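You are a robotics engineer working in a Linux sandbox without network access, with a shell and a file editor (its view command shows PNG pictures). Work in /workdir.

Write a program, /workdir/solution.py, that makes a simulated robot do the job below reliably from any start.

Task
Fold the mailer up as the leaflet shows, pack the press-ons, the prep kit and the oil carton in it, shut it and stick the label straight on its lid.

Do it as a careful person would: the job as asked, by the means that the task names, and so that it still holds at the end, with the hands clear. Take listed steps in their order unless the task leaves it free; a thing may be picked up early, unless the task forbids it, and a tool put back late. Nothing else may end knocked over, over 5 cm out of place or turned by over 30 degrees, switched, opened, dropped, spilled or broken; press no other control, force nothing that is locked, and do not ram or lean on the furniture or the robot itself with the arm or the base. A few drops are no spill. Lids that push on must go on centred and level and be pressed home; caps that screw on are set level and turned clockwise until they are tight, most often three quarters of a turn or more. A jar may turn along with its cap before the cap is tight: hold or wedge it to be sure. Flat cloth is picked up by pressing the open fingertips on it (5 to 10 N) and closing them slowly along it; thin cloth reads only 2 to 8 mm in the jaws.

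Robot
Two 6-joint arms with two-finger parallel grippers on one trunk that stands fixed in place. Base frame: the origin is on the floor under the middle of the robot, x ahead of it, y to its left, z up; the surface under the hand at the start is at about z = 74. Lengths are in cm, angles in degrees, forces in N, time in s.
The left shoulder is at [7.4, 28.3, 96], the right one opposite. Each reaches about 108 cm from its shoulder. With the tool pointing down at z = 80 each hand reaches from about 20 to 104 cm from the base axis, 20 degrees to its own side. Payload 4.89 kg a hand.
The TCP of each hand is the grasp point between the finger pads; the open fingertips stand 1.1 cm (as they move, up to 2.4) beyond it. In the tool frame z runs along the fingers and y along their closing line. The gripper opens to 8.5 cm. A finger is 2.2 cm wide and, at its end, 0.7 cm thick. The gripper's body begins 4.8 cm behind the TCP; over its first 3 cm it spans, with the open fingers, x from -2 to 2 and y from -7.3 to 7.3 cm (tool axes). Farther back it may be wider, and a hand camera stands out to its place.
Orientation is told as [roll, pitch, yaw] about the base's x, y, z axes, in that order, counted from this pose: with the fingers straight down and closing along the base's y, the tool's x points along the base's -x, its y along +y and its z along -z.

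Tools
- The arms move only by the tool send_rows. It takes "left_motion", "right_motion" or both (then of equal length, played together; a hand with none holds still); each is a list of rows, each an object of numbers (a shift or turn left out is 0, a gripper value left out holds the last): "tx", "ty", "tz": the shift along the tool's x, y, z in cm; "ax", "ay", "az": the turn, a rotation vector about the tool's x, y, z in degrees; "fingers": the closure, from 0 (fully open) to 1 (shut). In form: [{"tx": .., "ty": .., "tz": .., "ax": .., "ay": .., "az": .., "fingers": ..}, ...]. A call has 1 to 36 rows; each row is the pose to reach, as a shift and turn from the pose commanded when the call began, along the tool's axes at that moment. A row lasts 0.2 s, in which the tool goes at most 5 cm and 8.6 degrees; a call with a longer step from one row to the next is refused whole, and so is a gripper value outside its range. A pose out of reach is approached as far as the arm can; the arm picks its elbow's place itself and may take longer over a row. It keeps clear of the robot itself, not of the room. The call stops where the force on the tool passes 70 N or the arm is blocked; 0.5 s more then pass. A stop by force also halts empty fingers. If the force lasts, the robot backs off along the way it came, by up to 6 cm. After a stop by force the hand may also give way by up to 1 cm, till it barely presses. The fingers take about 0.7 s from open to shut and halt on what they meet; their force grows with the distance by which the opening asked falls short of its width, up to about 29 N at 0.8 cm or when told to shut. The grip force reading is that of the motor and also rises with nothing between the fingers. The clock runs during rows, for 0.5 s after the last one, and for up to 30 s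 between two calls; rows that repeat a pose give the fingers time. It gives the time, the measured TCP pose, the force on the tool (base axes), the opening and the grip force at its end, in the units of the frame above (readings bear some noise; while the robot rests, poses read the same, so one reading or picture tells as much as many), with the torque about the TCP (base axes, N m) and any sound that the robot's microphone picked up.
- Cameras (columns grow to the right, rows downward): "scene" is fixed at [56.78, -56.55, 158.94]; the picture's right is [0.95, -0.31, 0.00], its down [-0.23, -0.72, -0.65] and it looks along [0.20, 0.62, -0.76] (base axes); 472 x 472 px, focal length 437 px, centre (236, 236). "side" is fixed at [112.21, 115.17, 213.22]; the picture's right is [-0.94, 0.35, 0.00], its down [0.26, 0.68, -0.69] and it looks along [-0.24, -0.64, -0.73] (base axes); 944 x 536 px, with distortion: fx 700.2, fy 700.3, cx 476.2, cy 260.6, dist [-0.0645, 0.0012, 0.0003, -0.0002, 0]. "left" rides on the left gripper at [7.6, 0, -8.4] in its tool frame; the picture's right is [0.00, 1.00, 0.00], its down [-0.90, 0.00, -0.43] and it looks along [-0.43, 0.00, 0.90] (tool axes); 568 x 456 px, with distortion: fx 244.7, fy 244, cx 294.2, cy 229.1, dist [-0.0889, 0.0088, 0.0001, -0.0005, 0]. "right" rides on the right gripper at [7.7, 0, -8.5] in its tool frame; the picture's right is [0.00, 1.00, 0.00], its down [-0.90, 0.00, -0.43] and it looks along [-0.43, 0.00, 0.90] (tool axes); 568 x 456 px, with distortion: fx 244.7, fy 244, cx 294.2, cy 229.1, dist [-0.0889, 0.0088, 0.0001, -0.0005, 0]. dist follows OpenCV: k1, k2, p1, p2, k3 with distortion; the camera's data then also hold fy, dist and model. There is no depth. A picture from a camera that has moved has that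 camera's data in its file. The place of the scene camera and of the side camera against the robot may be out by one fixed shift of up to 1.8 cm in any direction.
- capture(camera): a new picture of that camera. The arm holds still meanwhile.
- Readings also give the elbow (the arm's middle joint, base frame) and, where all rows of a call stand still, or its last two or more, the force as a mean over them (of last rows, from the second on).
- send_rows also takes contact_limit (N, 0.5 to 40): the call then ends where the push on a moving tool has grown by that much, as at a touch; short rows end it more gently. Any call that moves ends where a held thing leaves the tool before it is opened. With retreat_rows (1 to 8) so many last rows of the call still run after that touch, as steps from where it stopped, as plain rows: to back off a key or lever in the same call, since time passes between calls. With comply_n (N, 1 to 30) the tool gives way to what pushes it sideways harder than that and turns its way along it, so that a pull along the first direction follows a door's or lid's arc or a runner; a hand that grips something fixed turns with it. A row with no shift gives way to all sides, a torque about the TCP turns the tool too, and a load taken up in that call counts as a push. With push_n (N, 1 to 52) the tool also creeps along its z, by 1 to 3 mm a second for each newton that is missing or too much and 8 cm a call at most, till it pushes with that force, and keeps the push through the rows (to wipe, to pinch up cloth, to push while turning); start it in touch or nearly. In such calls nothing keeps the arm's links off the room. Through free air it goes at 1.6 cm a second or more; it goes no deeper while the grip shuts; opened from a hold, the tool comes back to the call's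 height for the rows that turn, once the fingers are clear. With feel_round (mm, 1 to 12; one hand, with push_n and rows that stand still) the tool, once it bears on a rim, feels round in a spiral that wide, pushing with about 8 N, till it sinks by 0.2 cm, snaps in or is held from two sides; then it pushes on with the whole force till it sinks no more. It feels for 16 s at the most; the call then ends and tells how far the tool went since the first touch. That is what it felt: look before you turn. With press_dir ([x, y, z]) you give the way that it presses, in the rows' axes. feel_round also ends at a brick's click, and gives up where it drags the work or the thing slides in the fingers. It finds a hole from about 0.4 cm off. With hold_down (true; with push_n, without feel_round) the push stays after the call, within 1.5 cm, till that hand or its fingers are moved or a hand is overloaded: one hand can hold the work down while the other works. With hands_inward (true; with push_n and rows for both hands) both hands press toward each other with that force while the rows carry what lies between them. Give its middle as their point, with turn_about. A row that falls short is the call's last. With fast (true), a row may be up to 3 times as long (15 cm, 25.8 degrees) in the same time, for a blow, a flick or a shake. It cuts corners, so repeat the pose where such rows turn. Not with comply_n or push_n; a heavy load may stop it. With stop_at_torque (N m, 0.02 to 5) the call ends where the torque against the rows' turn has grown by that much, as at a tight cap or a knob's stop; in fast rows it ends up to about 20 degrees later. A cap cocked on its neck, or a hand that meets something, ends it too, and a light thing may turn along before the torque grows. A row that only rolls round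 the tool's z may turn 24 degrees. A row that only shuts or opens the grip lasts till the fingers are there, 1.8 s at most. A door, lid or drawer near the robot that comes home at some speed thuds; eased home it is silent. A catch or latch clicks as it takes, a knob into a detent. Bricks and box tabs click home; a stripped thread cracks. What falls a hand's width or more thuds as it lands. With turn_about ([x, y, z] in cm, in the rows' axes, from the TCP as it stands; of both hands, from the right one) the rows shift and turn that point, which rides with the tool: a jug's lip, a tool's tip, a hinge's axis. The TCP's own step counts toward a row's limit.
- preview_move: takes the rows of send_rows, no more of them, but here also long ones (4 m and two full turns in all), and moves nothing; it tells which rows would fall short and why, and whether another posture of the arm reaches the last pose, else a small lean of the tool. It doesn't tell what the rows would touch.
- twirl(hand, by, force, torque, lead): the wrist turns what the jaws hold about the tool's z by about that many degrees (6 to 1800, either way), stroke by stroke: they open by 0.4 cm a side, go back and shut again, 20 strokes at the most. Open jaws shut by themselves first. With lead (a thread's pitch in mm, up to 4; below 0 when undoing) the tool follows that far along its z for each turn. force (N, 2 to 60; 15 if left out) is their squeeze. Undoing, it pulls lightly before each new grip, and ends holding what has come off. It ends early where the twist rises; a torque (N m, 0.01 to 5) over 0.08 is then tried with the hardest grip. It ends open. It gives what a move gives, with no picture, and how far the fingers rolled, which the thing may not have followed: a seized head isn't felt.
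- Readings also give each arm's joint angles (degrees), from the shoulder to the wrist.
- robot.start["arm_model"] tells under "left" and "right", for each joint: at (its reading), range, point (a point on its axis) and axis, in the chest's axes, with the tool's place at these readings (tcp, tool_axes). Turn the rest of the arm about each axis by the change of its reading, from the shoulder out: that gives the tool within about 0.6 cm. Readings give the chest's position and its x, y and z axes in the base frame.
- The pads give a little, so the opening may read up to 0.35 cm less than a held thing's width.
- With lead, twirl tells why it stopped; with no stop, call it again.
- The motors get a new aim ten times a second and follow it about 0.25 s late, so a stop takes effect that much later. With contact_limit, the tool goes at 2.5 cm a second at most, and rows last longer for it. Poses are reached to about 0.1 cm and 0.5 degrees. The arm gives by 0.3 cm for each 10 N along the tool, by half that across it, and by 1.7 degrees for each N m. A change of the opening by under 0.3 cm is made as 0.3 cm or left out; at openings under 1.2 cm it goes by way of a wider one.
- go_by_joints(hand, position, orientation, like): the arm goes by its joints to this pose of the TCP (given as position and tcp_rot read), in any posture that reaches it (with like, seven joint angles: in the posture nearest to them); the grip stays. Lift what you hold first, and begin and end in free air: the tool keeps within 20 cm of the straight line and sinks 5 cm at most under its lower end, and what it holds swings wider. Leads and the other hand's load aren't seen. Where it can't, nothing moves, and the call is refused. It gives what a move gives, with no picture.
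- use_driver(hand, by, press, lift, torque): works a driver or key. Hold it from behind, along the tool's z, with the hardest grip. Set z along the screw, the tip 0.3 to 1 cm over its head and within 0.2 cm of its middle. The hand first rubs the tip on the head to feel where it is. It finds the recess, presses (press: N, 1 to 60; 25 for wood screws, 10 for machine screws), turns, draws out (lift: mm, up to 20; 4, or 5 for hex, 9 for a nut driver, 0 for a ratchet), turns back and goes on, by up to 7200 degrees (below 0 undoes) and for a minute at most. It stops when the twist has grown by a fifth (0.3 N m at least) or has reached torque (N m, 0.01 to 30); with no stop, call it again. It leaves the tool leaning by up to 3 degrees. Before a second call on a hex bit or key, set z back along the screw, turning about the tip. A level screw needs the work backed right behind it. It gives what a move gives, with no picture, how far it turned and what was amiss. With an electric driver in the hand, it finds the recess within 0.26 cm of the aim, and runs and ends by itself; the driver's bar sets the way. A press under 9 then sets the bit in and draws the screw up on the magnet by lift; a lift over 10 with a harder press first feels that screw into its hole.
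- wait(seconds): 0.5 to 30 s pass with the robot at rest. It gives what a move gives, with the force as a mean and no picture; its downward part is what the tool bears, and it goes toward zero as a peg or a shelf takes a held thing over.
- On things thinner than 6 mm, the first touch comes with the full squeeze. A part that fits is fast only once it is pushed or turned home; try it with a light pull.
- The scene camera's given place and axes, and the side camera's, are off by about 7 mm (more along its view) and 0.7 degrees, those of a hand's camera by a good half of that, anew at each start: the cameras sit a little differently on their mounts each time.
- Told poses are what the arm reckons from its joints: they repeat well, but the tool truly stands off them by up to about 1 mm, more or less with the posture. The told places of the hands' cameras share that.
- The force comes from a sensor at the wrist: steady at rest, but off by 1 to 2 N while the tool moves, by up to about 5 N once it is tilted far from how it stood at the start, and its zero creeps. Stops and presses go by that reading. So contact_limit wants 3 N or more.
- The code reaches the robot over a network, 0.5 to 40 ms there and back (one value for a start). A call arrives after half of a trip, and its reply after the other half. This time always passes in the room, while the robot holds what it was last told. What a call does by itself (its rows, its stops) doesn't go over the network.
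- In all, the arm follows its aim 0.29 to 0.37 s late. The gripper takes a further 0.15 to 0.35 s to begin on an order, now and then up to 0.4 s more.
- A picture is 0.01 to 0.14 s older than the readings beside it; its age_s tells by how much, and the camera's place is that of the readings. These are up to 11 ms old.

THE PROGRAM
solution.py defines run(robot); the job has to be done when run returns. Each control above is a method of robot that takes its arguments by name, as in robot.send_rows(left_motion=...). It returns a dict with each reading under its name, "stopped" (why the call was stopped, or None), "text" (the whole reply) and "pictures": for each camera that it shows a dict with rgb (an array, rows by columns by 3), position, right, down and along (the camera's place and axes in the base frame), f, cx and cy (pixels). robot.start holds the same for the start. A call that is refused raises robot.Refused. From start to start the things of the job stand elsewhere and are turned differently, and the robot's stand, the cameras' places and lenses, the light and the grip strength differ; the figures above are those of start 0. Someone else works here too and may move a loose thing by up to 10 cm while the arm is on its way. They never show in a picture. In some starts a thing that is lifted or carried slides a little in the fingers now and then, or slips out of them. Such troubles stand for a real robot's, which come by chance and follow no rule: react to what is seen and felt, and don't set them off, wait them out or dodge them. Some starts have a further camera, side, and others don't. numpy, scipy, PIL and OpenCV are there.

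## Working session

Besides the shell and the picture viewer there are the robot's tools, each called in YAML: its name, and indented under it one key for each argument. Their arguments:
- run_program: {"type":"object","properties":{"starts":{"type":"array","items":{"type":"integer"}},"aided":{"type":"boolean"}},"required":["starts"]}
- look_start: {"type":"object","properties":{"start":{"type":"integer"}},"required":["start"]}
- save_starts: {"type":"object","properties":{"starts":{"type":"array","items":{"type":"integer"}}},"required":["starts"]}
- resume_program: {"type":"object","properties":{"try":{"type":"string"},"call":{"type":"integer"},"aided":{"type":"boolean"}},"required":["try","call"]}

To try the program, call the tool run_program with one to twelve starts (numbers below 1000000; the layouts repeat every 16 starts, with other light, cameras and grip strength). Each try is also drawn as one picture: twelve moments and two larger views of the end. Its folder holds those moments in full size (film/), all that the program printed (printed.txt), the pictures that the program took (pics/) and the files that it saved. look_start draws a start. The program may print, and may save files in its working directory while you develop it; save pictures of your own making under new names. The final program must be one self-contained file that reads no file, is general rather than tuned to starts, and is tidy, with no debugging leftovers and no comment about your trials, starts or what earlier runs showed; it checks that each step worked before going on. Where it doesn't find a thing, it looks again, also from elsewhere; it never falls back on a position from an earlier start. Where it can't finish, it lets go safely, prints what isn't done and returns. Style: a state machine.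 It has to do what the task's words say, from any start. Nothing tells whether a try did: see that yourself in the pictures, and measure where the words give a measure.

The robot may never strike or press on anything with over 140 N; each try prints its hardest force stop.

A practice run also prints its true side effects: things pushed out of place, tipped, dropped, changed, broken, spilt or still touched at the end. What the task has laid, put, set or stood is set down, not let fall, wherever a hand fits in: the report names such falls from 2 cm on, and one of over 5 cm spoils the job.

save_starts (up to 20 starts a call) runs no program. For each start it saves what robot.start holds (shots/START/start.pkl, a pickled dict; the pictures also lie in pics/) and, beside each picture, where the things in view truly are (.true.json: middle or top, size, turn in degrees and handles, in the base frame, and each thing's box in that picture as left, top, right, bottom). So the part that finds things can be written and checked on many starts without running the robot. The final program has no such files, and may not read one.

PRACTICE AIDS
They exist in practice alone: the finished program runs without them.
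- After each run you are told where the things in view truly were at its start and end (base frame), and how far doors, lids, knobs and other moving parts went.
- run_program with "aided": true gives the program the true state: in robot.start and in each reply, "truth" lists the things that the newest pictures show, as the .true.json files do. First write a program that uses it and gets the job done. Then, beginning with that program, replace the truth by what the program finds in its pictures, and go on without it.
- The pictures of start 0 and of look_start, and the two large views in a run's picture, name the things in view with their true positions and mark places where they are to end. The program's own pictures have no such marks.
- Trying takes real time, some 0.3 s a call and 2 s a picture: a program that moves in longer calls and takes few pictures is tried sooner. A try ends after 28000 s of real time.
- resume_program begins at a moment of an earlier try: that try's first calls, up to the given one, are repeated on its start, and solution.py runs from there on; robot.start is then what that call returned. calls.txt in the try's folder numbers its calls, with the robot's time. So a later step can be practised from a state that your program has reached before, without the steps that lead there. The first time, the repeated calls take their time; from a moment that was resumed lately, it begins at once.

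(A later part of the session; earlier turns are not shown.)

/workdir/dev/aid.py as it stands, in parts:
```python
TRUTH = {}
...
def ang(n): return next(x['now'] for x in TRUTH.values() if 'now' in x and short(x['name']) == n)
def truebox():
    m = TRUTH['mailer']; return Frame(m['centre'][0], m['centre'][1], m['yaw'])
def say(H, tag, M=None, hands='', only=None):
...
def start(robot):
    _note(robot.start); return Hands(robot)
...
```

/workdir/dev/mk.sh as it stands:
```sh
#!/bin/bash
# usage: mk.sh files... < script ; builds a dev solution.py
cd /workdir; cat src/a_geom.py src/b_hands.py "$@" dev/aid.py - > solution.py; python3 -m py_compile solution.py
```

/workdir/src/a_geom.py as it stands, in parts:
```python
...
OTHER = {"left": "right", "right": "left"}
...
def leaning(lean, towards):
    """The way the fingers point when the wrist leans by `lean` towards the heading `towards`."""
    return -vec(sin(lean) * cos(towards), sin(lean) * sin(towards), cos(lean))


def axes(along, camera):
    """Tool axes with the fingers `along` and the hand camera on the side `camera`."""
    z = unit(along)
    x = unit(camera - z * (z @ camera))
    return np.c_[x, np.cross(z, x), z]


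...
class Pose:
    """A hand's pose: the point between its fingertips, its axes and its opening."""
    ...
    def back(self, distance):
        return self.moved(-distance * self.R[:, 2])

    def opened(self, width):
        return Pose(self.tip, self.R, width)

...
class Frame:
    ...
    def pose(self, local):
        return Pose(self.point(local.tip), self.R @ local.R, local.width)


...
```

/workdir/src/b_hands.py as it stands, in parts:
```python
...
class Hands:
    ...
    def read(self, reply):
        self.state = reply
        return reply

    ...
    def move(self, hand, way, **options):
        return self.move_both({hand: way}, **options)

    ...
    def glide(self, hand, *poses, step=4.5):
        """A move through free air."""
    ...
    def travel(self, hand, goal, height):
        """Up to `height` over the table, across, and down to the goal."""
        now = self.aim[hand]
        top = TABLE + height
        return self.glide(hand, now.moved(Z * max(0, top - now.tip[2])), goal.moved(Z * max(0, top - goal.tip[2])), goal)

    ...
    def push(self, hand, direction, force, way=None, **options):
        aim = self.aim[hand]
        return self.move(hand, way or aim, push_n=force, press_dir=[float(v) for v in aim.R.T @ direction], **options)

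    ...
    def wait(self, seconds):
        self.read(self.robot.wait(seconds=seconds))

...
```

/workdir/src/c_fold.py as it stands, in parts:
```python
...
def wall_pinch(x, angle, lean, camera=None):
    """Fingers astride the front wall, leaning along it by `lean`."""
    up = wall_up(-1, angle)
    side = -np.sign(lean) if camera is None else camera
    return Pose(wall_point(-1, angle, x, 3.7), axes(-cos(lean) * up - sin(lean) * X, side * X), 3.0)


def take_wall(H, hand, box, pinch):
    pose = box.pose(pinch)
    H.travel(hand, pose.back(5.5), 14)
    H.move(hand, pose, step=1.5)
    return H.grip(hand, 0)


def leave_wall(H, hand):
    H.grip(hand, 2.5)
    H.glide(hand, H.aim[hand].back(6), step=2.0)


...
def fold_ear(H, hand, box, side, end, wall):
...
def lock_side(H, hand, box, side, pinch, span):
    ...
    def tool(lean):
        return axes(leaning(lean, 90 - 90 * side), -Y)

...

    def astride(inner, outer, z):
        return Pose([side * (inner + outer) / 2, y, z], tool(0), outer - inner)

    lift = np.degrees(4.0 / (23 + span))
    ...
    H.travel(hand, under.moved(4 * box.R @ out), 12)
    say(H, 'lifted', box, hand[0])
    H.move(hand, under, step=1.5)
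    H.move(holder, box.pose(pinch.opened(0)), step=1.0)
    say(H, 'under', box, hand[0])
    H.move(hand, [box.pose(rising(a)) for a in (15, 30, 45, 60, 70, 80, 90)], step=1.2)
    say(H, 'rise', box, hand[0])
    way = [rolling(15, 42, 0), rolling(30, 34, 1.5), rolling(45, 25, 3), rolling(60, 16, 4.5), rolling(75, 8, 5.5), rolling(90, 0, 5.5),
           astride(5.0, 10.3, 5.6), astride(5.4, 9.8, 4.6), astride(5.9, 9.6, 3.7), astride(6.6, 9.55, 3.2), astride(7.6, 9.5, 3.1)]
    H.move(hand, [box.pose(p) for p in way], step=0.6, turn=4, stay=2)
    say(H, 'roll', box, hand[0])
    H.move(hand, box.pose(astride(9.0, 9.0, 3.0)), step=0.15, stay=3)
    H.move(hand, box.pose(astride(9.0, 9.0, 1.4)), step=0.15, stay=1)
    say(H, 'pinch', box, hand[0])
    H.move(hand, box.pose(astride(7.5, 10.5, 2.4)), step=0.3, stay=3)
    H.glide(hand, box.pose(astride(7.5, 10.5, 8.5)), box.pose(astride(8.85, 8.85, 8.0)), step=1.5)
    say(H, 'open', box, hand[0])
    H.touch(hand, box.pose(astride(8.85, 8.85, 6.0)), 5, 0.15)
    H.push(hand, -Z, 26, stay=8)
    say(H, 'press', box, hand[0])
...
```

resume_program:
  try: "014_start6"
  call: 17
  aided: true

```text
start 6: the program ran to its end; ended at 332 s after 98 calls; force stops 0; side effects: none; picture: runs/022_start6/film.png
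truly, at the start (base frame, cm): mailer middle [60.0, -4.8, 74.1], turned -90.0 degrees; press-ons middle [89.5, 20.9, 74.8], turned -73.0 degrees; mailer inside top [60.4, -4.8, 74.3], turned -90.0 degrees; prep kit middle [70.0, 26.8, 74.8], turned -135.0 degrees; oil carton middle [57.3, 30.6, 74.9], turned 19.0 degrees; label middle [70.9, -39.2, 81.5], turned -85.0 degrees; mailer right back ear middle [69.1, -16.4, 74.1], turned to 0.0 degrees (shut 90.0, open 0.0); label feeder middle [73.7, -39.0, 77.7], turned -85.0 degrees; mailer right inner wall middle [60.0, -24.5, 74.1], turned to 0.0 degrees (shut 90.0, open 0.0); mailer right wall top middle [60.0, -21.0, 74.1], turned to 0.0 degrees (shut 90.0, open 0.0); mailer right outer wall middle [60.0, -17.4, 74.1], turned to -0.0 degrees (shut 90.0, open 0.0); mailer right lid wing middle [78.2, -15.4, 74.1], turned to 0.0 degrees (shut 90.0, open 0.0); mailer left inner wall middle [60.0, 14.9, 74.1], turned to 0.0 degrees (shut 90.0, open 0.0); mailer back wall middle [69.2, -4.8, 74.1], turned to -0.0 degrees (shut 90.0, open 0.0); mailer right front ear middle [51.0, -16.4, 74.1], turned to -0.0 degrees (shut 90.0, open 0.0); mailer left wall top middle [60.0, 11.4, 74.1], turned to 0.0 degrees (shut 90.0, open 0.0)
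truly, at the end (base frame, cm): mailer middle [58.9, -3.5, 74.1], turned -84.0 degrees; press-ons middle [89.5, 20.9, 74.8], turned -73.0 degrees; mailer inside top [59.3, -3.4, 74.3], turned -84.0 degrees; prep kit middle [70.0, 26.8, 74.8], turned -135.0 degrees; oil carton middle [57.3, 30.6, 74.9], turned 19.0 degrees; label middle [70.9, -39.2, 81.5], turned -85.0 degrees; mailer right lid wing middle [66.9, -13.3, 86.4], turned to 0.9 degrees (shut 90.0, open 0.0); mailer left inner wall middle [57.8, 7.1, 81.3], turned to 69.3 degrees (shut 90.0, open 0.0); mailer right front ear middle [55.6, -13.9, 77.8], turned to 67.1 degrees (shut 90.0, open 0.0); mailer right back ear middle [63.6, -12.8, 77.5], turned to 71.7 degrees (shut 90.0, open 0.0); mailer left wall top middle [57.5, 9.9, 79.6], turned to 33.0 degrees (shut 90.0, open 0.0); mailer left front ear middle [53.7, 5.3, 77.9], turned to 82.9 degrees (shut 90.0, open 0.0); mailer left lid wing middle [64.7, 7.8, 86.4], turned to 0.2 degrees (shut 90.0, open 0.0); mailer left outer wall middle [57.7, 7.9, 76.7], turned to 51.1 degrees (shut 90.0, open 0.0); mailer right outer wall middle [60.2, -16.0, 74.2], turned to 0.0 degrees (shut 90.0, open 0.0); mailer left back ear middle [61.5, 6.0, 77.5], turned to 87.0 degrees (shut 90.0, open 0.0)
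truly, parts that move: mailer right back ear turns from 90 (shut) to 0 (open) degrees: 0 at the start, -41.5 to 125.1 on the way, 71.7 at the end; mailer right inner wall turns from 90 (shut) to 0 (open) degrees: 0 at the start, 0 to 1 on the way, 0.7 at the end; mailer right wall top turns from 90 (shut) to 0 (open) degrees: 0 at the start, -0.9 to 1 on the way, 0.8 at the end; mailer right outer wall turns from 90 (shut) to 0 (open) degrees: -0 at the start, -0 to 2.3 on the way, 0 at the end; mailer right lid wing turns from 90 (shut) to 0 (open) degrees: 0 at the start, 0 to 1.1 on the way, 0.9 at the end; mailer left inner wall turns from 90 (shut) to 0 (open) degrees: 0 at the start, 0 to 121.4 on the way, 69.3 at the end; mailer back wall turns from 90 (shut) to 0 (open) degrees: -0 at the start, -0 to 151.5 on the way, 85.5 at the end; mailer right front ear turns from 90 (shut) to 0 (open) degrees: -0 at the start, -0 to 130.2 on the way, 67.1 at the end
9.8, -5.4, 74.1] -92 t0 | bw=81 fw=89 lbe=90 lfe=90 liw=121 low=90 lwt=58
[open] c60 t=215 L[-8.89,-0.45,7.98] F[0.0,-0.3,0.1] w0.00 | [59.8, -5.6, 74.2] -92 t0 | fw=90 lbe=87 lfe=89 liw=73 low=51 lwt=34
[press] c62 t=220 L[-8.6,-0.43,6.88] F[1.6,-4.9,25.5] w0.00 | [59.8, -5.6, 74.2] -92 t0 | fw=90 lbe=92 lfe=89 liw=81 low=51 lwt=37
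[done] c63 t=221 L[-8.83,-0.5,11.68] F[0.1,-0.1,-0.2] w0.00 | [59.8, -5.6, 74.2] -92 t0 | fw=90 lbe=87 lfe=89 liw=69 low=50 lwt=33
[pinched] c70 t=250 L[-5.26,-5.7,5.49] F[-0.5,0.7,11.4] w8.53 | [59.8, -4.6, 74.2] -92 t0 | bw=84 fw=76 lbe=87 lfe=125 liw=82 low=66 lwt=31
[ear158] c74 t=266 R[6.01,-3.2,2.14] F[-0.2,-2.3,1.1] w0.00 | [60.0, -4.3, 74.2] -90 t0 | fw=76 lbe=87 lfe=127 liw=82 low=67 lwt=31 rbe=-14 rfe=130
[ear done] c76 t=269 R[18.07,-2.82,6.76] F[-1.7,-3.2,2.1] w0.00 | [60.0, -4.3, 74.2] -89 t0 | fw=76 lbe=87 lfe=128 liw=82 low=68 lwt=31 rfe=75
[ear158] c80 t=283 R[5.97,3.14,2.11] F[0.3,-4.0,1.7] w0.00 | [60.2, -4.1, 74.2] -88 t0 | fw=76 lfe=130 liw=82 low=68 lwt=31 rbe=125 rfe=75
[ear done] c82 t=286 R[18.09,2.81,6.66] F[-0.3,-3.0,1.7] w0.00 | [60.2, -4.1, 74.2] -88 t0 | fw=76 lbe=87 lfe=130 liw=81 low=68 lwt=31 rbe=72
[lifted] c84 t=289 R[24.96,-0.57,1.07] F[-0.4,-2.3,2.2] w0.00 | [60.1, -4.1, 74.2] -88 t0 | bw=80 fw=72 lbe=87 lfe=115 liw=81 low=62 lwt=32 rfe=75
[under] c86 t=291 R[21.03,-0.44,1.0] F[-0.7,-2.5,1.7] w0.00 | [60.1, -4.1, 74.1] -88 t0 | bw=80 fw=75 lbe=95 lfe=130 liw=81 low=68 lwt=32
[rise] c87 t=295 R[9.96,-0.41,11.87] F[-1.1,-2.8,1.6] w0.00 | [60.1, -4.1, 74.2] -88 t0 | bw=80 fw=75 lbe=96 lfe=131 liw=81 low=68 lwt=32 rbe=72 rfe=75
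[roll] c88 t=301 R[8.55,-0.41,2.98] F[-0.8,-0.3,-0.3] w1.93 | [60.1, -4.1, 74.2] -88 t0 | fw=75 lbe=96 lfe=131 liw=81 low=68 lwt=32 rbe=72 rfe=75
[pinch] c90 t=306 R[9.01,-0.14,1.94] F[-1.5,3.7,14.0] w0.45 | [59.5, -3.8, 74.1] -86 t0 | fw=87 lbe=101 lfe=89 liw=81 low=70 lwt=32 rbe=72 rfe=69
[open] c92 t=311 R[8.79,-0.39,7.93] F[-0.0,-0.1,-0.3] w0.00 | [59.5, -3.8, 74.1] -86 t0 | fw=82 lbe=104 lfe=89 liw=81 low=72 lwt=32 rbe=72 rfe=69
[press] c94 t=317 R[8.91,-0.03,4.87] F[1.6,5.9,24.3] w0.00 | [59.3, -3.7, 74.1] -85 t0 | fw=90 lfe=89 liw=82 low=72 lwt=32 rbe=72 rfe=68
[done] c95 t=318 R[8.93,-0.57,9.67] F[-0.6,-0.9,-0.6] w0.00 | [59.2, -3.7, 74.1] -85 t0 | bw=84 fw=86 lbe=108 lfe=89 liw=82 low=73 lwt=32 rbe=72 rfe=67
   STOP in row 4 (left hand): the held thing left the tool; th
[end] c98 t=332 | [58.9, -3.5, 74.1] -84 t0 | lbe=87 lfe=83 liw=69 low=51 lwt=33 rbe=72 rfe=67
```

```bash
cd /workdir && sed -n 10,32p runs/022_start6/printed.txt | cut -c1-190
```

```text
[over162] c30 t=134 L[-5.97,2.13,3.28] F[-1.8,3.0,15.6] w0.00 | [59.8, -5.5, 74.1] -92 t0 | bw=152 lbe=-41 rbe=-42
[rest] c32 t=139 L[-16.99,8.15,4.38] F[-2.3,-1.4,-0.5] w0.00 | [59.8, -5.5, 74.2] -92 t0 | lbe=-14 rbe=-18
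   STOP in row 2 (right hand): the held thing left the tool; t
[back] c34 t=141 | [59.8, -5.5, 74.2] -92 t0 | lbe=-14
[pinched] c38 t=149 R[4.47,-5.9,3.91] F[-1.2,-1.3,3.5] w0.33 | [59.8, -5.5, 74.1] -92 t0 | bw=87 fw=90 lbe=-14
[ear158] c42 t=169 L[-5.99,-3.13,2.27] F[-2.1,-0.2,-0.6] w0.00 | [59.7, -5.5, 74.2] -91 t0 | bw=82 fw=90 lbe=-14 lfe=152
[ear done] c44 t=172 L[-18.04,-2.83,6.83] F[-2.0,-1.1,-1.7] w0.00 | [59.8, -5.5, 74.2] -92 t0 | bw=82 fw=90 lbe=-14 lfe=89
[ear158] c48 t=186 L[-5.97,3.36,2.31] F[-2.8,-1.5,-0.8] w0.00 | [59.8, -5.6, 74.2] -92 t0 | bw=76 fw=90 lbe=149 lfe=89
[ear done] c50 t=189 L[-18.12,2.99,6.93] F[-1.7,-0.9,-1.2] w0.00 | [59.7, -5.6, 74.2] -92 t0 | fw=90 lbe=87 lfe=89
[lifted] c52 t=192 L[-24.94,-0.47,1.04] F[-1.9,-0.9,-0.7] w0.00 | [59.8, -5.7, 75.7] -92 t6 | bw=76 fw=86 lfe=89 rbe=-15 row=2
[under] c54 t=195 L[-21.07,-0.52,0.98] F[-2.6,-1.0,-1.7] w0.00 | [59.8, -5.6, 74.2] -92 t0 | bw=76 fw=90 lfe=89 liw=5 low=10 lwt=5 rbe=-14
[rise] c55 t=199 L[-9.96,-0.42,11.92] F[-3.3,-0.5,-0.3] w0.00 | [59.8, -5.6, 74.2] -92 t0 | fw=90 lbe=88 lfe=89 liw=6 low=83 lwt=6
[roll] c56 t=205 L[-8.36,-0.43,3.4] F[5.4,-0.0,5.7] w2.35 | [59.8, -5.5, 74.1] -92 t0 | bw=78 fw=90 lbe=89 lfe=90 liw=109 low=89 lwt=47
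[pinch] c58 t=210 L[-9.08,-0.32,2.25] F[-3.5,-0.5,21.3] w0.93 | [59.8, -5.4, 74.1] -92 t0 | bw=81 fw=89 lbe=90 lfe=90 liw=121 low=90 lwt=58
[open] c60 t=215 L[-8.89,-0.45,7.98] F[0.0,-0.3,0.1] w0.00 | [59.8, -5.6, 74.2] -92 t0 | fw=90 lbe=87 lfe=89 liw=73 low=51 lwt=34
[press] c62 t=220 L[-8.6,-0.43,6.88] F[1.6,-4.9,25.5] w0.00 | [59.8, -5.6, 74.2] -92 t0 | fw=90 lbe=92 lfe=89 liw=81 low=51 lwt=37
[done] c63 t=221 L[-8.83,-0.5,11.68] F[0.1,-0.1,-0.2] w0.00 | [59.8, -5.6, 74.2] -92 t0 | fw=90 lbe=87 lfe=89 liw=69 low=50 lwt=33
[pinched] c70 t=250 L[-5.26,-5.7,5.49] F[-0.5,0.7,11.4] w8.53 | [59.8, -4.6, 74.2] -92 t0 | bw=84 fw=76 lbe=87 lfe=125 liw=82 low=66 lwt=31
[ear158] c74 t=266 R[6.01,-3.2,2.14] F[-0.2,-2.3,1.1] w0.00 | [60.0, -4.3, 74.2] -90 t0 | fw=76 lbe=87 lfe=127 liw=82 low=67 lwt=31 rbe=-14 rfe=130
[ear done] c76 t=269 R[18.07,-2.82,6.76] F[-1.7,-3.2,2.1] w0.00 | [60.0, -4.3, 74.2] -89 t0 | fw=76 lbe=87 lfe=128 liw=82 low=68 lwt=31 rfe=75
[ear158] c80 t=283 R[5.97,3.14,2.11] F[0.3,-4.0,1.7] w0.00 | [60.2, -4.1, 74.2] -88 t0 | fw=76 lfe=130 liw=82 low=68 lwt=31 rbe=125 rfe=75
[ear done] c82 t=286 R[18.09,2.81,6.66] F[-0.3,-3.0,1.7] w0.00 | [60.2, -4.1, 74.2] -88 t0 | fw=76 lbe=87 lfe=130 liw=81 low=68 lwt=31 rbe=72
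[lifted] c84 t=289 R[24.96,-0.57,1.07] F[-0.4,-2.3,2.2] w0.00 | [60.1, -4.1, 74.2] -88 t0 | bw=80 fw=72 lbe=87 lfe=115 liw=81 low=62 lwt=32 rfe=75
```

```bash
cd /workdir && dev/mk.sh src/c_fold.py <<'E'
def run(robot):
    H = start(robot); box = truebox(); hand = 'left'; side = -1
    H.aim['right'] = H.aim['right'].opened(0)
    def astride(inner, outer, y, z, lean):
        return box.pose(Pose([side * (inner + outer) / 2, y, z], axes(leaning(lean, -90), -Y), outer - inner))
    say(H, 0, box, 'l')
    H.move(hand, [astride(7.2, 9.6, 1.0, 3.1, 15), astride(7.2, 9.6, 1.8, 2.6, 28)], step=0.6, turn=5, stay=1); say(H, 'lean', box, 'l')
    H.move(hand, astride(8.1, 9.55, 1.8, 2.4, 28), step=0.3, stay=4); say(H, 'close', box, 'l')
    for f in (8, 16, 25):
        H.push(hand, -Z, f, stay=8); say(H, f, box, 'l')
    H.move(hand, astride(7.5, 10.5, 1.8, 2.4, 28), step=0.3, stay=3); say(H, 'open', box, 'l')
    H.glide(hand, H.aim[hand].back(8)); say(H, 'up', box, 'l')
E
```

```text
(no output)
```

resume_program:
  try: "022_start6"
  call: 73
  aided: true

```text
start 6: the program ran to its end; ended at 222 s after 8 calls; force stops 0; side effects: order box front is still touched; order box left inner is still touched; picture: runs/023_start6/film.png
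truly, at the start (base frame, cm): mailer middle [60.0, -4.8, 74.1], turned -90.0 degrees; press-ons middle [89.5, 20.9, 74.8], turned -73.0 degrees; mailer inside top [60.4, -4.8, 74.3], turned -90.0 degrees; prep kit middle [70.0, 26.8, 74.8], turned -135.0 degrees; oil carton middle [57.3, 30.6, 74.9], turned 19.0 degrees; label middle [70.9, -39.2, 81.5], turned -85.0 degrees; mailer right back ear middle [69.1, -16.4, 74.1], turned to 0.0 degrees (shut 90.0, open 0.0); label feeder middle [73.7, -39.0, 77.7], turned -85.0 degrees; mailer right inner wall middle [60.0, -24.5, 74.1], turned to 0.0 degrees (shut 90.0, open 0.0); mailer right wall top middle [60.0, -21.0, 74.1], turned to 0.0 degrees (shut 90.0, open 0.0); mailer right outer wall middle [60.0, -17.4, 74.1], turned to -0.0 degrees (shut 90.0, open 0.0); mailer right lid wing middle [78.2, -15.4, 74.1], turned to 0.0 degrees (shut 90.0, open 0.0); mailer left inner wall middle [60.0, 14.9, 74.1], turned to 0.0 degrees (shut 90.0, open 0.0); mailer back wall middle [69.2, -4.8, 74.1], turned to -0.0 degrees (shut 90.0, open 0.0); mailer right front ear middle [51.0, -16.4, 74.1], turned to -0.0 degrees (shut 90.0, open 0.0); mailer left wall top middle [60.0, 11.4, 74.1], turned to 0.0 degrees (shut 90.0, open 0.0)
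truly, at the end (base frame, cm): mailer middle [59.9, -5.4, 74.2], turned -92.0 degrees; press-ons middle [89.5, 20.9, 74.8], turned -73.0 degrees; mailer inside top [60.3, -5.4, 74.3], turned -92.0 degrees; prep kit middle [70.0, 26.8, 74.8], turned -135.0 degrees; oil carton middle [57.3, 30.6, 74.9], turned 19.0 degrees; label middle [70.9, -39.2, 81.5], turned -85.0 degrees; mailer left inner wall middle [60.2, 4.1, 81.1], turned to 71.0 degrees (shut 90.0, open 0.0); mailer front wall middle [54.0, -5.2, 77.4], turned to 89.3 degrees (shut 90.0, open 0.0); mailer right front ear middle [53.6, -16.9, 77.3], turned to -0.0 degrees (shut 90.0, open 0.0); mailer left wall top middle [60.3, 7.2, 80.1], turned to 37.9 degrees (shut 90.0, open 0.0); mailer left front ear middle [56.9, 3.7, 77.3], turned to 89.0 degrees (shut 90.0, open 0.0); mailer left outer wall middle [60.3, 5.6, 77.0], turned to 58.9 degrees (shut 90.0, open 0.0); mailer left back ear middle [63.9, 3.6, 77.6], turned to 87.0 degrees (shut 90.0, open 0.0); mailer right outer wall middle [59.5, -18.0, 74.2], turned to 0.4 degrees (shut 90.0, open 0.0); mailer left lid wing middle [67.8, 4.9, 86.4], turned to 0.2 degrees (shut 90.0, open 0.0); mailer right wall top middle [59.4, -21.6, 74.2], turned to 1.0 degrees (shut 90.0, open 0.0)
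truly, parts that move: mailer right back ear turns from 90 (shut) to 0 (open) degrees: 0 at the start, -41.5 to 0.2 on the way, -14.4 at the end; mailer right inner wall turns from 90 (shut) to 0 (open) degrees: 0 at the start, 0 to 1 on the way, 0.8 at the end; mailer right wall top turns from 90 (shut) to 0 (open) degrees: 0 at the start, -0.9 to 1 on the way, 1 at the end; mailer right outer wall turns from 90 (shut) to 0 (open) degrees: -0 at the start, -0 to 2.3 on the way, 0.4 at the end; mailer right lid wing turns from 90 (shut) to 0 (open) degrees: 0 at the start, 0 to 1.1 on the way, 1.1 at the end; mailer left inner wall turns from 90 (shut) to 0 (open) degrees: 0 at the start, 0 to 119.2 on the way, 71 at the end; mailer back wall turns from 90 (shut) to 0 (open) degrees: -0 at the start, -0 to 151.5 on the way, 82.8 at the end; mailer right front ear turns from 90 (shut) to 0 (open) degrees: -0 at the start, -0 to -0 on the way, -0 at the end
[0] c0 t=205 L[-8.36,-0.44,3.41] F[5.4,-0.0,5.7] w2.35 | [59.8, -5.5, 74.1] -92 t0 | bw=78 fw=90 lbe=89 lfe=90 liw=109 low=89 lwt=47
[lean] c1 t=208 L[-8.44,1.63,2.51] F[3.8,-3.0,3.0] w2.25 | [60.0, -5.4, 74.2] -92 t0 | bw=79 fw=89 lbe=89 lfe=90 liw=114 low=90 lwt=50
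[close] c2 t=211 L[-8.76,1.63,2.24] F[7.1,-3.3,3.1] w1.65 | [60.0, -5.4, 74.1] -92 t0 | bw=80 fw=89 lbe=90 lfe=90 liw=116 low=90 lwt=56
   STOP in row 6 (left hand): the held thing left the tool; th
[8] c4 t=214 L[-8.82,1.78,1.3] F[-0.6,0.3,1.1] w1.45 | [60.0, -5.4, 74.2] -92 t0 | bw=81 fw=89 lbe=90 lfe=90 liw=119 low=90 lwt=55
[16] c5 t=216 L[-8.8,1.74,1.1] F[-2.1,-1.0,14.7] w1.45 | [59.9, -5.4, 74.2] -92 t0 | bw=82 fw=89 lbe=90 lfe=90 liw=112 low=90 lwt=63
[25] c6 t=219 L[-8.76,1.75,1.0] F[-1.1,-2.9,25.3] w1.48 | [59.9, -5.5, 74.2] -92 t0 | bw=83 fw=89 lbe=90 lfe=90 liw=105 low=90 lwt=70
[open] c7 t=221 L[-8.92,1.85,1.26] F[2.5,-0.6,0.7] w3.00 | [60.0, -5.4, 74.1] -92 t0 | bw=83 fw=89 lbe=89 lfe=90 liw=101 low=89 lwt=68
[up] c8 t=222 L[-9.13,-2.0,8.23] F[-0.4,0.5,-1.3] w2.95 | [59.9, -5.4, 74.2] -92 t0 | fw=89 lbe=87 lfe=89 liw=71 low=59 lwt=38
```

```bash
cd /workdir && dev/mk.sh src/c_fold.py <<'E'
def run(robot):
    H = start(robot); box = truebox(); hand = 'left'; side = -1
    H.aim['right'] = H.aim['right'].opened(0)
    def astride(inner, outer, y, z, lean):
        return box.pose(Pose([side * (inner + outer) / 2, y, z], axes(leaning(lean, -90), -Y), outer - inner))
    H.move(hand, [astride(7.2, 9.6, 1.0, 3.1, 15), astride(7.2, 9.6, 1.8, 2.2, 32)], step=0.6, turn=5, stay=1); say(H, 'lean', box, 'l')
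    H.move(hand, astride(9.0, 9.0, 1.8, 1.9, 32), step=0.2, stay=4); say(H, 'close', box, 'l')
    for f in (25, 35, 45):
        H.push(hand, -Z, f, stay=8); say(H, f, box, 'l')
    H.move(hand, astride(7.5, 10.5, 1.8, 2.4, 32), step=0.3, stay=3); say(H, 'open', box, 'l')
    H.glide(hand, H.aim[hand].back(8)); say(H, 'up', box, 'l')
E
```

```text
(no output)
```

resume_program:
  try: "022_start6"
  call: 73
  aided: true

```text
start 6: the program ran to its end; ended at 221 s after 7 calls; force stops 0; side effects: order box front is still touched; picture: runs/024_start6/film.png
truly, at the start (base frame, cm): mailer middle [60.0, -4.8, 74.1], turned -90.0 degrees; press-ons middle [89.5, 20.9, 74.8], turned -73.0 degrees; mailer inside top [60.4, -4.8, 74.3], turned -90.0 degrees; prep kit middle [70.0, 26.8, 74.8], turned -135.0 degrees; oil carton middle [57.3, 30.6, 74.9], turned 19.0 degrees; label middle [70.9, -39.2, 81.5], turned -85.0 degrees; mailer right back ear middle [69.1, -16.4, 74.1], turned to 0.0 degrees (shut 90.0, open 0.0); label feeder middle [73.7, -39.0, 77.7], turned -85.0 degrees; mailer right inner wall middle [60.0, -24.5, 74.1], turned to 0.0 degrees (shut 90.0, open 0.0); mailer right wall top middle [60.0, -21.0, 74.1], turned to 0.0 degrees (shut 90.0, open 0.0); mailer right outer wall middle [60.0, -17.4, 74.1], turned to -0.0 degrees (shut 90.0, open 0.0); mailer right lid wing middle [78.2, -15.4, 74.1], turned to 0.0 degrees (shut 90.0, open 0.0); mailer left inner wall middle [60.0, 14.9, 74.1], turned to 0.0 degrees (shut 90.0, open 0.0); mailer back wall middle [69.2, -4.8, 74.1], turned to -0.0 degrees (shut 90.0, open 0.0); mailer right front ear middle [51.0, -16.4, 74.1], turned to -0.0 degrees (shut 90.0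, open 0.0); mailer left wall top middle [60.0, 11.4, 74.1], turned to 0.0 degrees (shut 90.0, open 0.0)
truly, at the end (base frame, cm): mailer middle [59.8, -5.6, 74.2], turned -92.0 degrees; press-ons middle [89.5, 20.9, 74.8], turned -73.0 degrees; mailer inside top [60.2, -5.6, 74.3], turned -92.0 degrees; prep kit middle [70.0, 26.8, 74.8], turned -135.0 degrees; oil carton middle [57.3, 30.6, 74.9], turned 19.0 degrees; label middle [70.9, -39.2, 81.5], turned -85.0 degrees; mailer left wall top middle [60.1, 3.4, 80.7], turned to 81.6 degrees (shut 90.0, open 0.0); mailer left front ear middle [56.8, 3.5, 77.3], turned to 89.5 degrees (shut 90.0, open 0.0); mailer front wall middle [53.9, -5.4, 77.4], turned to 89.6 degrees (shut 90.0, open 0.0); mailer right front ear middle [53.5, -17.0, 77.3], turned to -0.0 degrees (shut 90.0, open 0.0); mailer left inner wall middle [60.1, 3.0, 77.6], turned to 97.7 degrees (shut 90.0, open 0.0); mailer left outer wall middle [60.1, 3.8, 77.4], turned to 89.6 degrees (shut 90.0, open 0.0); mailer left back ear middle [63.5, 3.3, 77.4], turned to 89.5 degrees (shut 90.0, open 0.0); mailer left lid wing middle [66.5, 4.8, 86.4], turned to 0.2 degrees (shut 90.0, open 0.0); mailer right outer wall middle [59.4, -18.2, 74.2], turned to 0.5 degrees (shut 90.0, open 0.0); mailer right wall top middle [59.3, -21.8, 74.2], turned to 1.0 degrees (shut 90.0, open 0.0)
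truly, parts that move: mailer right back ear turns from 90 (shut) to 0 (open) degrees: 0 at the start, 0 to 0 on the way, 0 at the end; mailer right inner wall turns from 90 (shut) to 0 (open) degrees: 0 at the start, 0 to 0 on the way, 0 at the end; mailer right wall top turns from 90 (shut) to 0 (open) degrees: 0 at the start, 0 to 1 on the way, 1 at the end; mailer right outer wall turns from 90 (shut) to 0 (open) degrees: -0 at the start, -0 to 0.6 on the way, 0.5 at the end; mailer right lid wing turns from 90 (shut) to 0 (open) degrees: 0 at the start, 0 to 0 on the way, 0 at the end; mailer left inner wall turns from 90 (shut) to 0 (open) degrees: 0 at the start, 0 to 122.1 on the way, 97.7 at the end; mailer back wall turns from 90 (shut) to 0 (open) degrees: -0 at the start, -0 to 83.4 on the way, 83.4 at the end; mailer right front ear turns from 90 (shut) to 0 (open) degrees: -0 at the start, -0 to -0 on the way, -0 at the end
[lean] c1 t=208 L[-8.31,1.62,2.37] F[5.1,-3.6,8.6] w2.52 | [60.1, -5.4, 74.1] -92 t0 | bw=79 fw=89 lbe=89 lfe=90 liw=112 low=90 lwt=49
[close] c2 t=210 L[-9.0,1.64,1.89] F[5.5,-3.6,7.0] w0.93 | [60.0, -5.5, 74.2] -92 t0 | bw=80 fw=89 lbe=90 lfe=90 liw=122 low=90 lwt=57
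[25] c3 t=213 L[-9.0,1.66,1.84] F[2.9,-6.0,24.7] w0.93 | [60.0, -5.5, 74.1] -92 t0 | bw=82 fw=89 lbe=90 lfe=90 liw=120 low=90 lwt=60
[35] c4 t=215 L[-8.99,1.74,1.55] F[2.2,-7.2,35.2] w0.93 | [60.0, -5.5, 74.2] -92 t0 | bw=82 fw=89 lbe=90 lfe=90 liw=117 low=90 lwt=63
[45] c5 t=218 L[-8.98,1.75,1.41] F[1.5,-8.1,43.7] w0.93 | [60.0, -5.5, 74.2] -92 t0 | bw=83 fw=89 lbe=90 lfe=90 liw=110 low=90 lwt=70
   SOUND heard: click, click
[open] c6 t=220 L[-9.03,1.55,1.26] F[4.2,-9.5,20.5] w3.05 | [60.0, -5.5, 74.2] -92 t0 | bw=83 fw=89 lbe=90 lfe=90 liw=99 low=90 lwt=80
[up] c7 t=221 L[-9.26,-2.28,7.15] F[-0.3,0.5,-1.6] w3.05 | [59.8, -5.6, 74.2] -92 t0 | fw=90 lbe=90 lfe=90 liw=98 low=90 lwt=82
```

```bash
cd /workdir && dev/mk.sh src/c_fold.py <<'E'
def run(robot):
    H = start(robot); box = truebox()
    H.travel('left', box.pose(Pose([-3, 14, 10], axes(leaning(55, 180), -Y))), 14) if 0 else None
    H.travel('right', box.pose(Pose([2, 0, 9], axes(leaning(30, -60), -Y))), 12)
    def w(t, n):
        out = []
        for i in range(n):
            H.wait(8); out.append(ang('bw') if TRUTH['mailer back wall']['fresh'] else None)
        print(t, out)
    w('free', 7)
    take_wall(H, 'right', box, wall_pinch(4.5, 74, 35)); w('pinched', 4)
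    pinch = wall_pinch(4.5, 90, 35)
    H.move('right', box.pose(pinch.opened(0)), step=0.5, turn=4); w('upright', 4)
    R = axes(leaning(55, 180), -Y)
    H.travel('left', box.pose(Pose([-14, -8, 3], R)), 12); w('left near', 2)
    say(H, 'end')
E
```

```text
(no output)
```

resume_program:
  try: "022_start6"
  call: 51
  aided: true

```text
start 6: the program ran to its end; ended at 306 s after 23 calls; force stops 0; side effects: order box front is still touched; picture: runs/025_start6/film.png
truly, at the start (base frame, cm): mailer middle [60.0, -4.8, 74.1], turned -90.0 degrees; press-ons middle [89.5, 20.9, 74.8], turned -73.0 degrees; mailer inside top [60.4, -4.8, 74.3], turned -90.0 degrees; prep kit middle [70.0, 26.8, 74.8], turned -135.0 degrees; oil carton middle [57.3, 30.6, 74.9], turned 19.0 degrees; label middle [70.9, -39.2, 81.5], turned -85.0 degrees; mailer right back ear middle [69.1, -16.4, 74.1], turned to 0.0 degrees (shut 90.0, open 0.0); label feeder middle [73.7, -39.0, 77.7], turned -85.0 degrees; mailer right inner wall middle [60.0, -24.5, 74.1], turned to 0.0 degrees (shut 90.0, open 0.0); mailer right wall top middle [60.0, -21.0, 74.1], turned to 0.0 degrees (shut 90.0, open 0.0); mailer right outer wall middle [60.0, -17.4, 74.1], turned to -0.0 degrees (shut 90.0, open 0.0); mailer right lid wing middle [78.2, -15.4, 74.1], turned to 0.0 degrees (shut 90.0, open 0.0); mailer left inner wall middle [60.0, 14.9, 74.1], turned to 0.0 degrees (shut 90.0, open 0.0); mailer back wall middle [69.2, -4.8, 74.1], turned to -0.0 degrees (shut 90.0, open 0.0); mailer right front ear middle [51.0, -16.4, 74.1], turned to -0.0 degrees (shut 90.0, open 0.0); mailer left wall top middle [60.0, 11.4, 74.1], turned to 0.0 degrees (shut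 90.0, open 0.0)
truly, at the end (base frame, cm): mailer middle [59.8, -5.5, 74.2], turned -92.0 degrees; press-ons middle [89.5, 20.9, 74.8], turned -73.0 degrees; mailer inside top [60.2, -5.5, 74.3], turned -92.0 degrees; prep kit middle [70.0, 26.8, 74.8], turned -135.0 degrees; oil carton middle [57.3, 30.6, 74.9], turned 19.0 degrees; label middle [70.9, -39.2, 81.5], turned -85.0 degrees; mailer left front ear middle [54.2, 6.3, 77.3], turned to 0.0 degrees (shut 90.0, open 0.0); mailer front wall middle [53.9, -5.4, 77.4], turned to 89.7 degrees (shut 90.0, open 0.0); mailer right front ear middle [53.5, -17.0, 77.3], turned to -0.0 degrees (shut 90.0, open 0.0); mailer left wall top middle [60.3, 10.6, 74.2], turned to -0.0 degrees (shut 90.0, open 0.0); mailer left outer wall middle [60.2, 7.1, 74.2], turned to 0.0 degrees (shut 90.0, open 0.0); mailer left inner wall middle [60.4, 14.2, 74.2], turned to 0.0 degrees (shut 90.0, open 0.0); mailer right outer wall middle [59.4, -18.1, 74.2], turned to 0.1 degrees (shut 90.0, open 0.0); mailer right wall top middle [59.3, -21.7, 74.2], turned to -0.8 degrees (shut 90.0, open 0.0); mailer back wall middle [66.2, -5.7, 77.4], turned to 81.2 degrees (shut 90.0, open 0.0); mailer right back ear middle [66.7, -17.2, 77.1], turned to -18.4 degrees (shut 90.0, open 0.0)
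truly, parts that move: mailer right back ear turns from 90 (shut) to 0 (open) degrees: 0 at the start, -41.5 to 0.2 on the way, -18.4 at the end; mailer right inner wall turns from 90 (shut) to 0 (open) degrees: 0 at the start, 0 to 1 on the way, 0.8 at the end; mailer right wall top turns from 90 (shut) to 0 (open) degrees: 0 at the start, -0.9 to 0.9 on the way, -0.8 at the end; mailer right outer wall turns from 90 (shut) to 0 (open) degrees: -0 at the start, -0 to 2.1 on the way, 0.1 at the end; mailer right lid wing turns from 90 (shut) to 0 (open) degrees: 0 at the start, 0 to 1.1 on the way, 1.1 at the end; mailer left inner wall turns from 90 (shut) to 0 (open) degrees: 0 at the start, 0 to 0 on the way, 0 at the end; mailer back wall turns from 90 (shut) to 0 (open) degrees: -0 at the start, -0 to 151.5 on the way, 81.2 at the end; mailer right front ear turns from 90 (shut) to 0 (open) degrees: -0 at the start, -0 to -0 on the way, -0 at the end
free [88.2, 88.2, 88.2, 88.2, 88.2, 88.2, 88.2]
pinched [87.3, 87.3, 87.3, 87.3]
upright [84.3, 83.3, 82.6, 82.0]
left near [81.4, 81.2]
[end] c23 t=306 | [59.8, -5.5, 74.2] -92 t0 | bw=81 fw=90 rbe=-18
```

```bash
cd /workdir && python3 - <<'E'
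s = open('src/c_fold.py').read()
i = s.index("    H.move(hand, box.pose(astride(9.0, 9.0, 3.0)), step=0.15, stay=3)")
s = s[:i] + '''    H.move(hand, box.pose(astride(9.0, 9.0, 1.9, 32)), step=0.2, stay=4)
    H.push(hand, -Z, 42, stay=10)
    say(H, 'pinch', box, hand[0])
    H.push(hand, -Z, 34, H.aim[hand].opened(1.7), stay=10)
    say(H, 'press', box, hand[0])
    H.move(hand, box.pose(astride(7.5, 10.5, 2.4, 32)), step=0.3, stay=3)
    H.glide(hand, H.aim[hand].back(7))
    say(H, 'done', box, hand[0])
'''
s = s.replace('''    def astride(inner, outer, z):
        return Pose([side * (inner + outer) / 2, y, z], tool(0), outer - inner)
''', '''    def astride(inner, outer, z, lean=0):
        return Pose([side * (inner + outer) / 2, y + lean / 14, z], axes(leaning(lean, -90), -Y), outer - inner)
''').replace("astride(6.6, 9.55, 3.2), astride(7.6, 9.5, 3.1)]", "astride(6.6, 9.6, 3.2, 10), astride(7.2, 9.6, 2.6, 32)]")
open('src/c_fold.py', 'w').write(s)
E
dev/mk.sh src/c_fold.py <<'E'
def run(robot):
    H = start(robot); box = truebox()
    for hand, side, wall, span in (('left', -1, 74, 23), ('right', 1, 90, 9.5)):
        box = truebox()
        take_wall(H, OTHER[hand], box, wall_pinch(-4.5 * side, wall, -35 * side))
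        pinch = wall_pinch(-4.5 * side, 90, -35 * side)
        H.move(OTHER[hand], box.pose(pinch.opened(0)), step=0.5, turn=4)
        say(H, 'pinched', box, OTHER[hand][0])
        fold_ear(H, hand, box, side, -1, 90)
        fold_ear(H, hand, box, side, 1, 84 if side < 0 else 90)
        lock_side(H, hand, box, side, pinch, span)
        leave_wall(H, OTHER[hand])
        H.glide(OTHER[hand], H.aim[OTHER[hand]].back(5))
    say(H, 'end')
E
```

```text
(no output)
```

resume_program:
  try: "022_start6"
  call: 51
  aided: true

```text
start 6: the program ran to its end; ended at 302 s after 60 calls; force stops 0; side effects: none; picture: runs/026_start6/film.png
truly, at the start (base frame, cm): mailer middle [60.0, -4.8, 74.1], turned -90.0 degrees; press-ons middle [89.5, 20.9, 74.8], turned -73.0 degrees; mailer inside top [60.4, -4.8, 74.3], turned -90.0 degrees; prep kit middle [70.0, 26.8, 74.8], turned -135.0 degrees; oil carton middle [57.3, 30.6, 74.9], turned 19.0 degrees; label middle [70.9, -39.2, 81.5], turned -85.0 degrees; mailer right back ear middle [69.1, -16.4, 74.1], turned to 0.0 degrees (shut 90.0, open 0.0); label feeder middle [73.7, -39.0, 77.7], turned -85.0 degrees; mailer right inner wall middle [60.0, -24.5, 74.1], turned to 0.0 degrees (shut 90.0, open 0.0); mailer right wall top middle [60.0, -21.0, 74.1], turned to 0.0 degrees (shut 90.0, open 0.0); mailer right outer wall middle [60.0, -17.4, 74.1], turned to -0.0 degrees (shut 90.0, open 0.0); mailer right lid wing middle [78.2, -15.4, 74.1], turned to 0.0 degrees (shut 90.0, open 0.0); mailer left inner wall middle [60.0, 14.9, 74.1], turned to 0.0 degrees (shut 90.0, open 0.0); mailer back wall middle [69.2, -4.8, 74.1], turned to -0.0 degrees (shut 90.0, open 0.0); mailer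 right front ear middle [51.0, -16.4, 74.1], turned to -0.0 degrees (shut 90.0, open 0.0); mailer left wall top middle [60.0, 11.4, 74.1], turned to 0.0 degrees (shut 90.0, open 0.0)
truly, at the end (base frame, cm): mailer middle [59.9, -5.6, 74.1], turned -92.0 degrees; press-ons middle [89.5, 20.9, 74.8], turned -73.0 degrees; mailer inside top [60.3, -5.6, 74.3], turned -92.0 degrees; prep kit middle [70.0, 26.8, 74.8], turned -135.0 degrees; oil carton middle [57.3, 30.6, 74.9], turned 19.0 degrees; label middle [70.9, -39.2, 81.5], turned -85.0 degrees; mailer right wall top middle [59.6, -14.6, 80.8], turned to 70.6 degrees (shut 90.0, open 0.0); mailer right front ear middle [56.3, -14.5, 77.3], turned to 89.5 degrees (shut 90.0, open 0.0); mailer right inner wall middle [59.6, -14.0, 77.7], turned to 104.6 degrees (shut 90.0, open 0.0); mailer right outer wall middle [59.6, -14.9, 77.4], turned to 89.6 degrees (shut 90.0, open 0.0); mailer right back ear middle [62.9, -14.7, 77.3], turned to 89.5 degrees (shut 90.0, open 0.0); mailer right lid wing middle [65.6, -16.4, 86.4], turned to 0.9 degrees (shut 90.0, open 0.0); mailer left wall top middle [60.2, 3.5, 80.6], turned to 90.8 degrees (shut 90.0, open 0.0); mailer front wall middle [54.0, -5.4, 77.4], turned to 89.6 degrees (shut 90.0, open 0.0); mailer left front ear middle [56.9, 3.6, 77.3], turned to 89.5 degrees (shut 90.0, open 0.0); mailer left lid wing middle [66.3, 4.9, 86.5], turned to 0.2 degrees (shut 90.0, open 0.0)
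truly, parts that move: mailer right back ear turns from 90 (shut) to 0 (open) degrees: 0 at the start, -18.5 to 148.9 on the way, 89.5 at the end; mailer right inner wall turns from 90 (shut) to 0 (open) degrees: 0 at the start, 0 to 104.8 on the way, 104.6 at the end; mailer right wall top turns from 90 (shut) to 0 (open) degrees: 0 at the start, -0.9 to 98.2 on the way, 70.6 at the end; mailer right outer wall turns from 90 (shut) to 0 (open) degrees: -0 at the start, -0 to 89.6 on the way, 89.6 at the end; mailer right lid wing turns from 90 (shut) to 0 (open) degrees: 0 at the start, 0 to 1.1 on the way, 0.9 at the end; mailer left inner wall turns from 90 (shut) to 0 (open) degrees: 0 at the start, 0 to 119.4 on the way, 88.5 at the end; mailer back wall turns from 90 (shut) to 0 (open) degrees: -0 at the start, -0 to 88.8 on the way, 88.8 at the end; mailer right front ear turns from 90 (shut) to 0 (open) degrees: -0 at the start, -0 to 156.7 on the way, 89.5 at the end
| fw=90 lbe=88 lfe=90 liw=5 low=84 lwt=6
[roll] c22 t=206 L[-8.33,1.76,2.6] F[1.5,-1.2,0.7] w2.40 | [59.9, -5.6, 74.1] -92 t0 | bw=80 fw=90 lbe=89 lfe=90 liw=104 low=89 lwt=59
[pinch] c24 t=212 L[-8.91,1.91,1.39] F[0.1,-2.6,40.9] w0.95 | [59.9, -5.6, 74.2] -92 t0 | bw=82 fw=89 lbe=90 lfe=90 liw=110 low=90 lwt=70
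   SOUND heard: click, click
[press] c25 t=215 L[-8.87,1.77,1.05] F[0.4,-3.1,33.5] w1.65 | [59.9, -5.6, 74.2] -92 t0 | bw=84 fw=89 lbe=90 lfe=90 liw=92 low=90 lwt=89
[done] c27 t=218 L[-9.14,-2.02,6.67] F[-0.6,0.6,-1.7] w3.00 | [59.8, -5.6, 74.2] -92 t0 | fw=90 lbe=90 lfe=90 liw=88 low=90 lwt=91
[pinched] c34 t=232 L[-4.43,-5.87,3.89] F[-0.2,-0.6,3.1] w0.28 | [59.9, -5.6, 74.2] -92 t0 | bw=88 fw=90 lbe=90 lfe=90 liw=88 low=90 lwt=91
[ear158] c38 t=248 R[5.98,-3.24,2.08] F[-0.1,-2.6,2.0] w0.00 | [59.8, -5.5, 74.1] -92 t0 | fw=90 lbe=90 lfe=90 liw=88 low=90 lwt=91 rbe=-16 rfe=157
[ear done] c40 t=251 R[18.06,-2.9,6.67] F[-1.2,-3.6,1.8] w0.00 | [59.9, -5.5, 74.2] -92 t0 | fw=90 lbe=90 lfe=90 liw=88 low=90 lwt=91 rfe=92
[ear158] c44 t=266 R[6.02,3.1,2.12] F[-0.3,-4.0,2.4] w0.00 | [59.9, -5.4, 74.2] -91 t0 | bw=89 fw=90 lfe=90 liw=88 low=90 lwt=91 rbe=149 rfe=92
[ear done] c46 t=268 R[18.06,2.73,6.7] F[-0.4,-2.8,1.4] w0.00 | [59.9, -5.5, 74.1] -92 t0 | fw=90 lbe=90 lfe=90 liw=88 low=90 lwt=91
[lifted] c48 t=271 R[25.01,-0.46,1.0] F[-0.4,-3.0,2.1] w0.00 | [59.9, -5.4, 75.2] -92 t6 | bw=89 fw=90 lbe=90 lfe=90 liw=88 low=90 lwt=91
[under] c50 t=274 R[20.97,-0.46,0.99] F[-0.0,-2.5,0.9] w0.00 | [59.9, -5.5, 74.2] -92 t0 | bw=89 fw=90 lbe=90 lfe=90 liw=88 low=90 lwt=91 riw=5 row=10 rwt=6
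[rise] c51 t=278 R[9.95,-0.52,11.93] F[0.2,-2.1,1.5] w0.00 | [59.8, -5.5, 74.2] -92 t0 | fw=90 lbe=90 lfe=90 liw=88 low=90 lwt=91 riw=5 row=84 rwt=6
[roll] c52 t=285 R[8.29,1.74,2.68] F[-3.0,-2.4,2.4] w2.55 | [59.9, -5.5, 74.1] -92 t0 | fw=90 lfe=90 liw=88 low=90 lwt=91 rbe=90 rfe=90 riw=63 row=89 rwt=98
[pinch] c54 t=291 R[8.79,1.74,1.36] F[-3.2,-9.2,48.8] w1.40 | [59.8, -5.6, 74.1] -92 t0 | fw=90 lfe=90 liw=88 low=90 lwt=91 rbe=90 rfe=90 riw=105 row=90 rwt=71
[press] c55 t=294 R[8.79,1.65,1.27] F[-5.2,-5.8,33.0] w1.73 | [59.8, -5.6, 74.1] -92 t0 | fw=90 lfe=90 liw=88 low=90 lwt=91 rbe=90 rfe=90 riw=104 row=90 rwt=72
[done] c57 t=297 R[9.15,-1.94,6.86] F[-1.5,-2.0,-1.0] w3.05 | [59.8, -5.5, 74.2] -92 t0 | fw=90 lfe=90 liw=88 low=90 lwt=91 rbe=90 rfe=90 riw=105 row=90 rwt=71
[end] c60 t=302 | [59.9, -5.6, 74.1] -92 t0 | fw=90 lfe=90 lwt=91 rbe=90 rfe=90 riw=105 row=90 rwt=71
```

```bash
cd /workdir && dev/mk.sh src/c_fold.py <<'E'
def run(robot):
    H = start(robot); box = truebox(); hand = 'right'; side = 1
    H.aim['left'] = H.aim['left'].opened(0)
    def astride(inner, outer, y, z, lean):
        return box.pose(Pose([side * (inner + outer) / 2, y, z], axes(leaning(lean, -90), -Y), outer - inner))
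    o = 'riw rwt row'
    H.move(hand, astride(7.7, 9.6, 1.8, 2.5, 32), step=0.2, stay=4); say(H, 'a', box, 'r', o)
    H.move(hand, astride(8.1, 9.6, 1.8, 2.5, 32), step=0.2, stay=4); say(H, 'b', box, 'r', o)
    H.move(hand, astride(9.0, 9.0, 1.8, 2.5, 32), step=0.2, stay=6); say(H, 'close', box, 'r', o)
    print(H.state['right_grasp_force'])
    for f in (15, 25, 35, 42):
        H.push(hand, -Z, f, stay=8); say(H, f, box, 'r', o)
    H.push(hand, -Z, 34, H.aim[hand].opened(1.7), stay=10); say(H, 'press', box, 'r', o)
    H.move(hand, astride(7.5, 10.5, 1.8, 2.4, 32), step=0.3, stay=3)
    H.glide(hand, H.aim[hand].back(8)); say(H, 'up', box, 'r', o)
E
```

```text
(no output)
```

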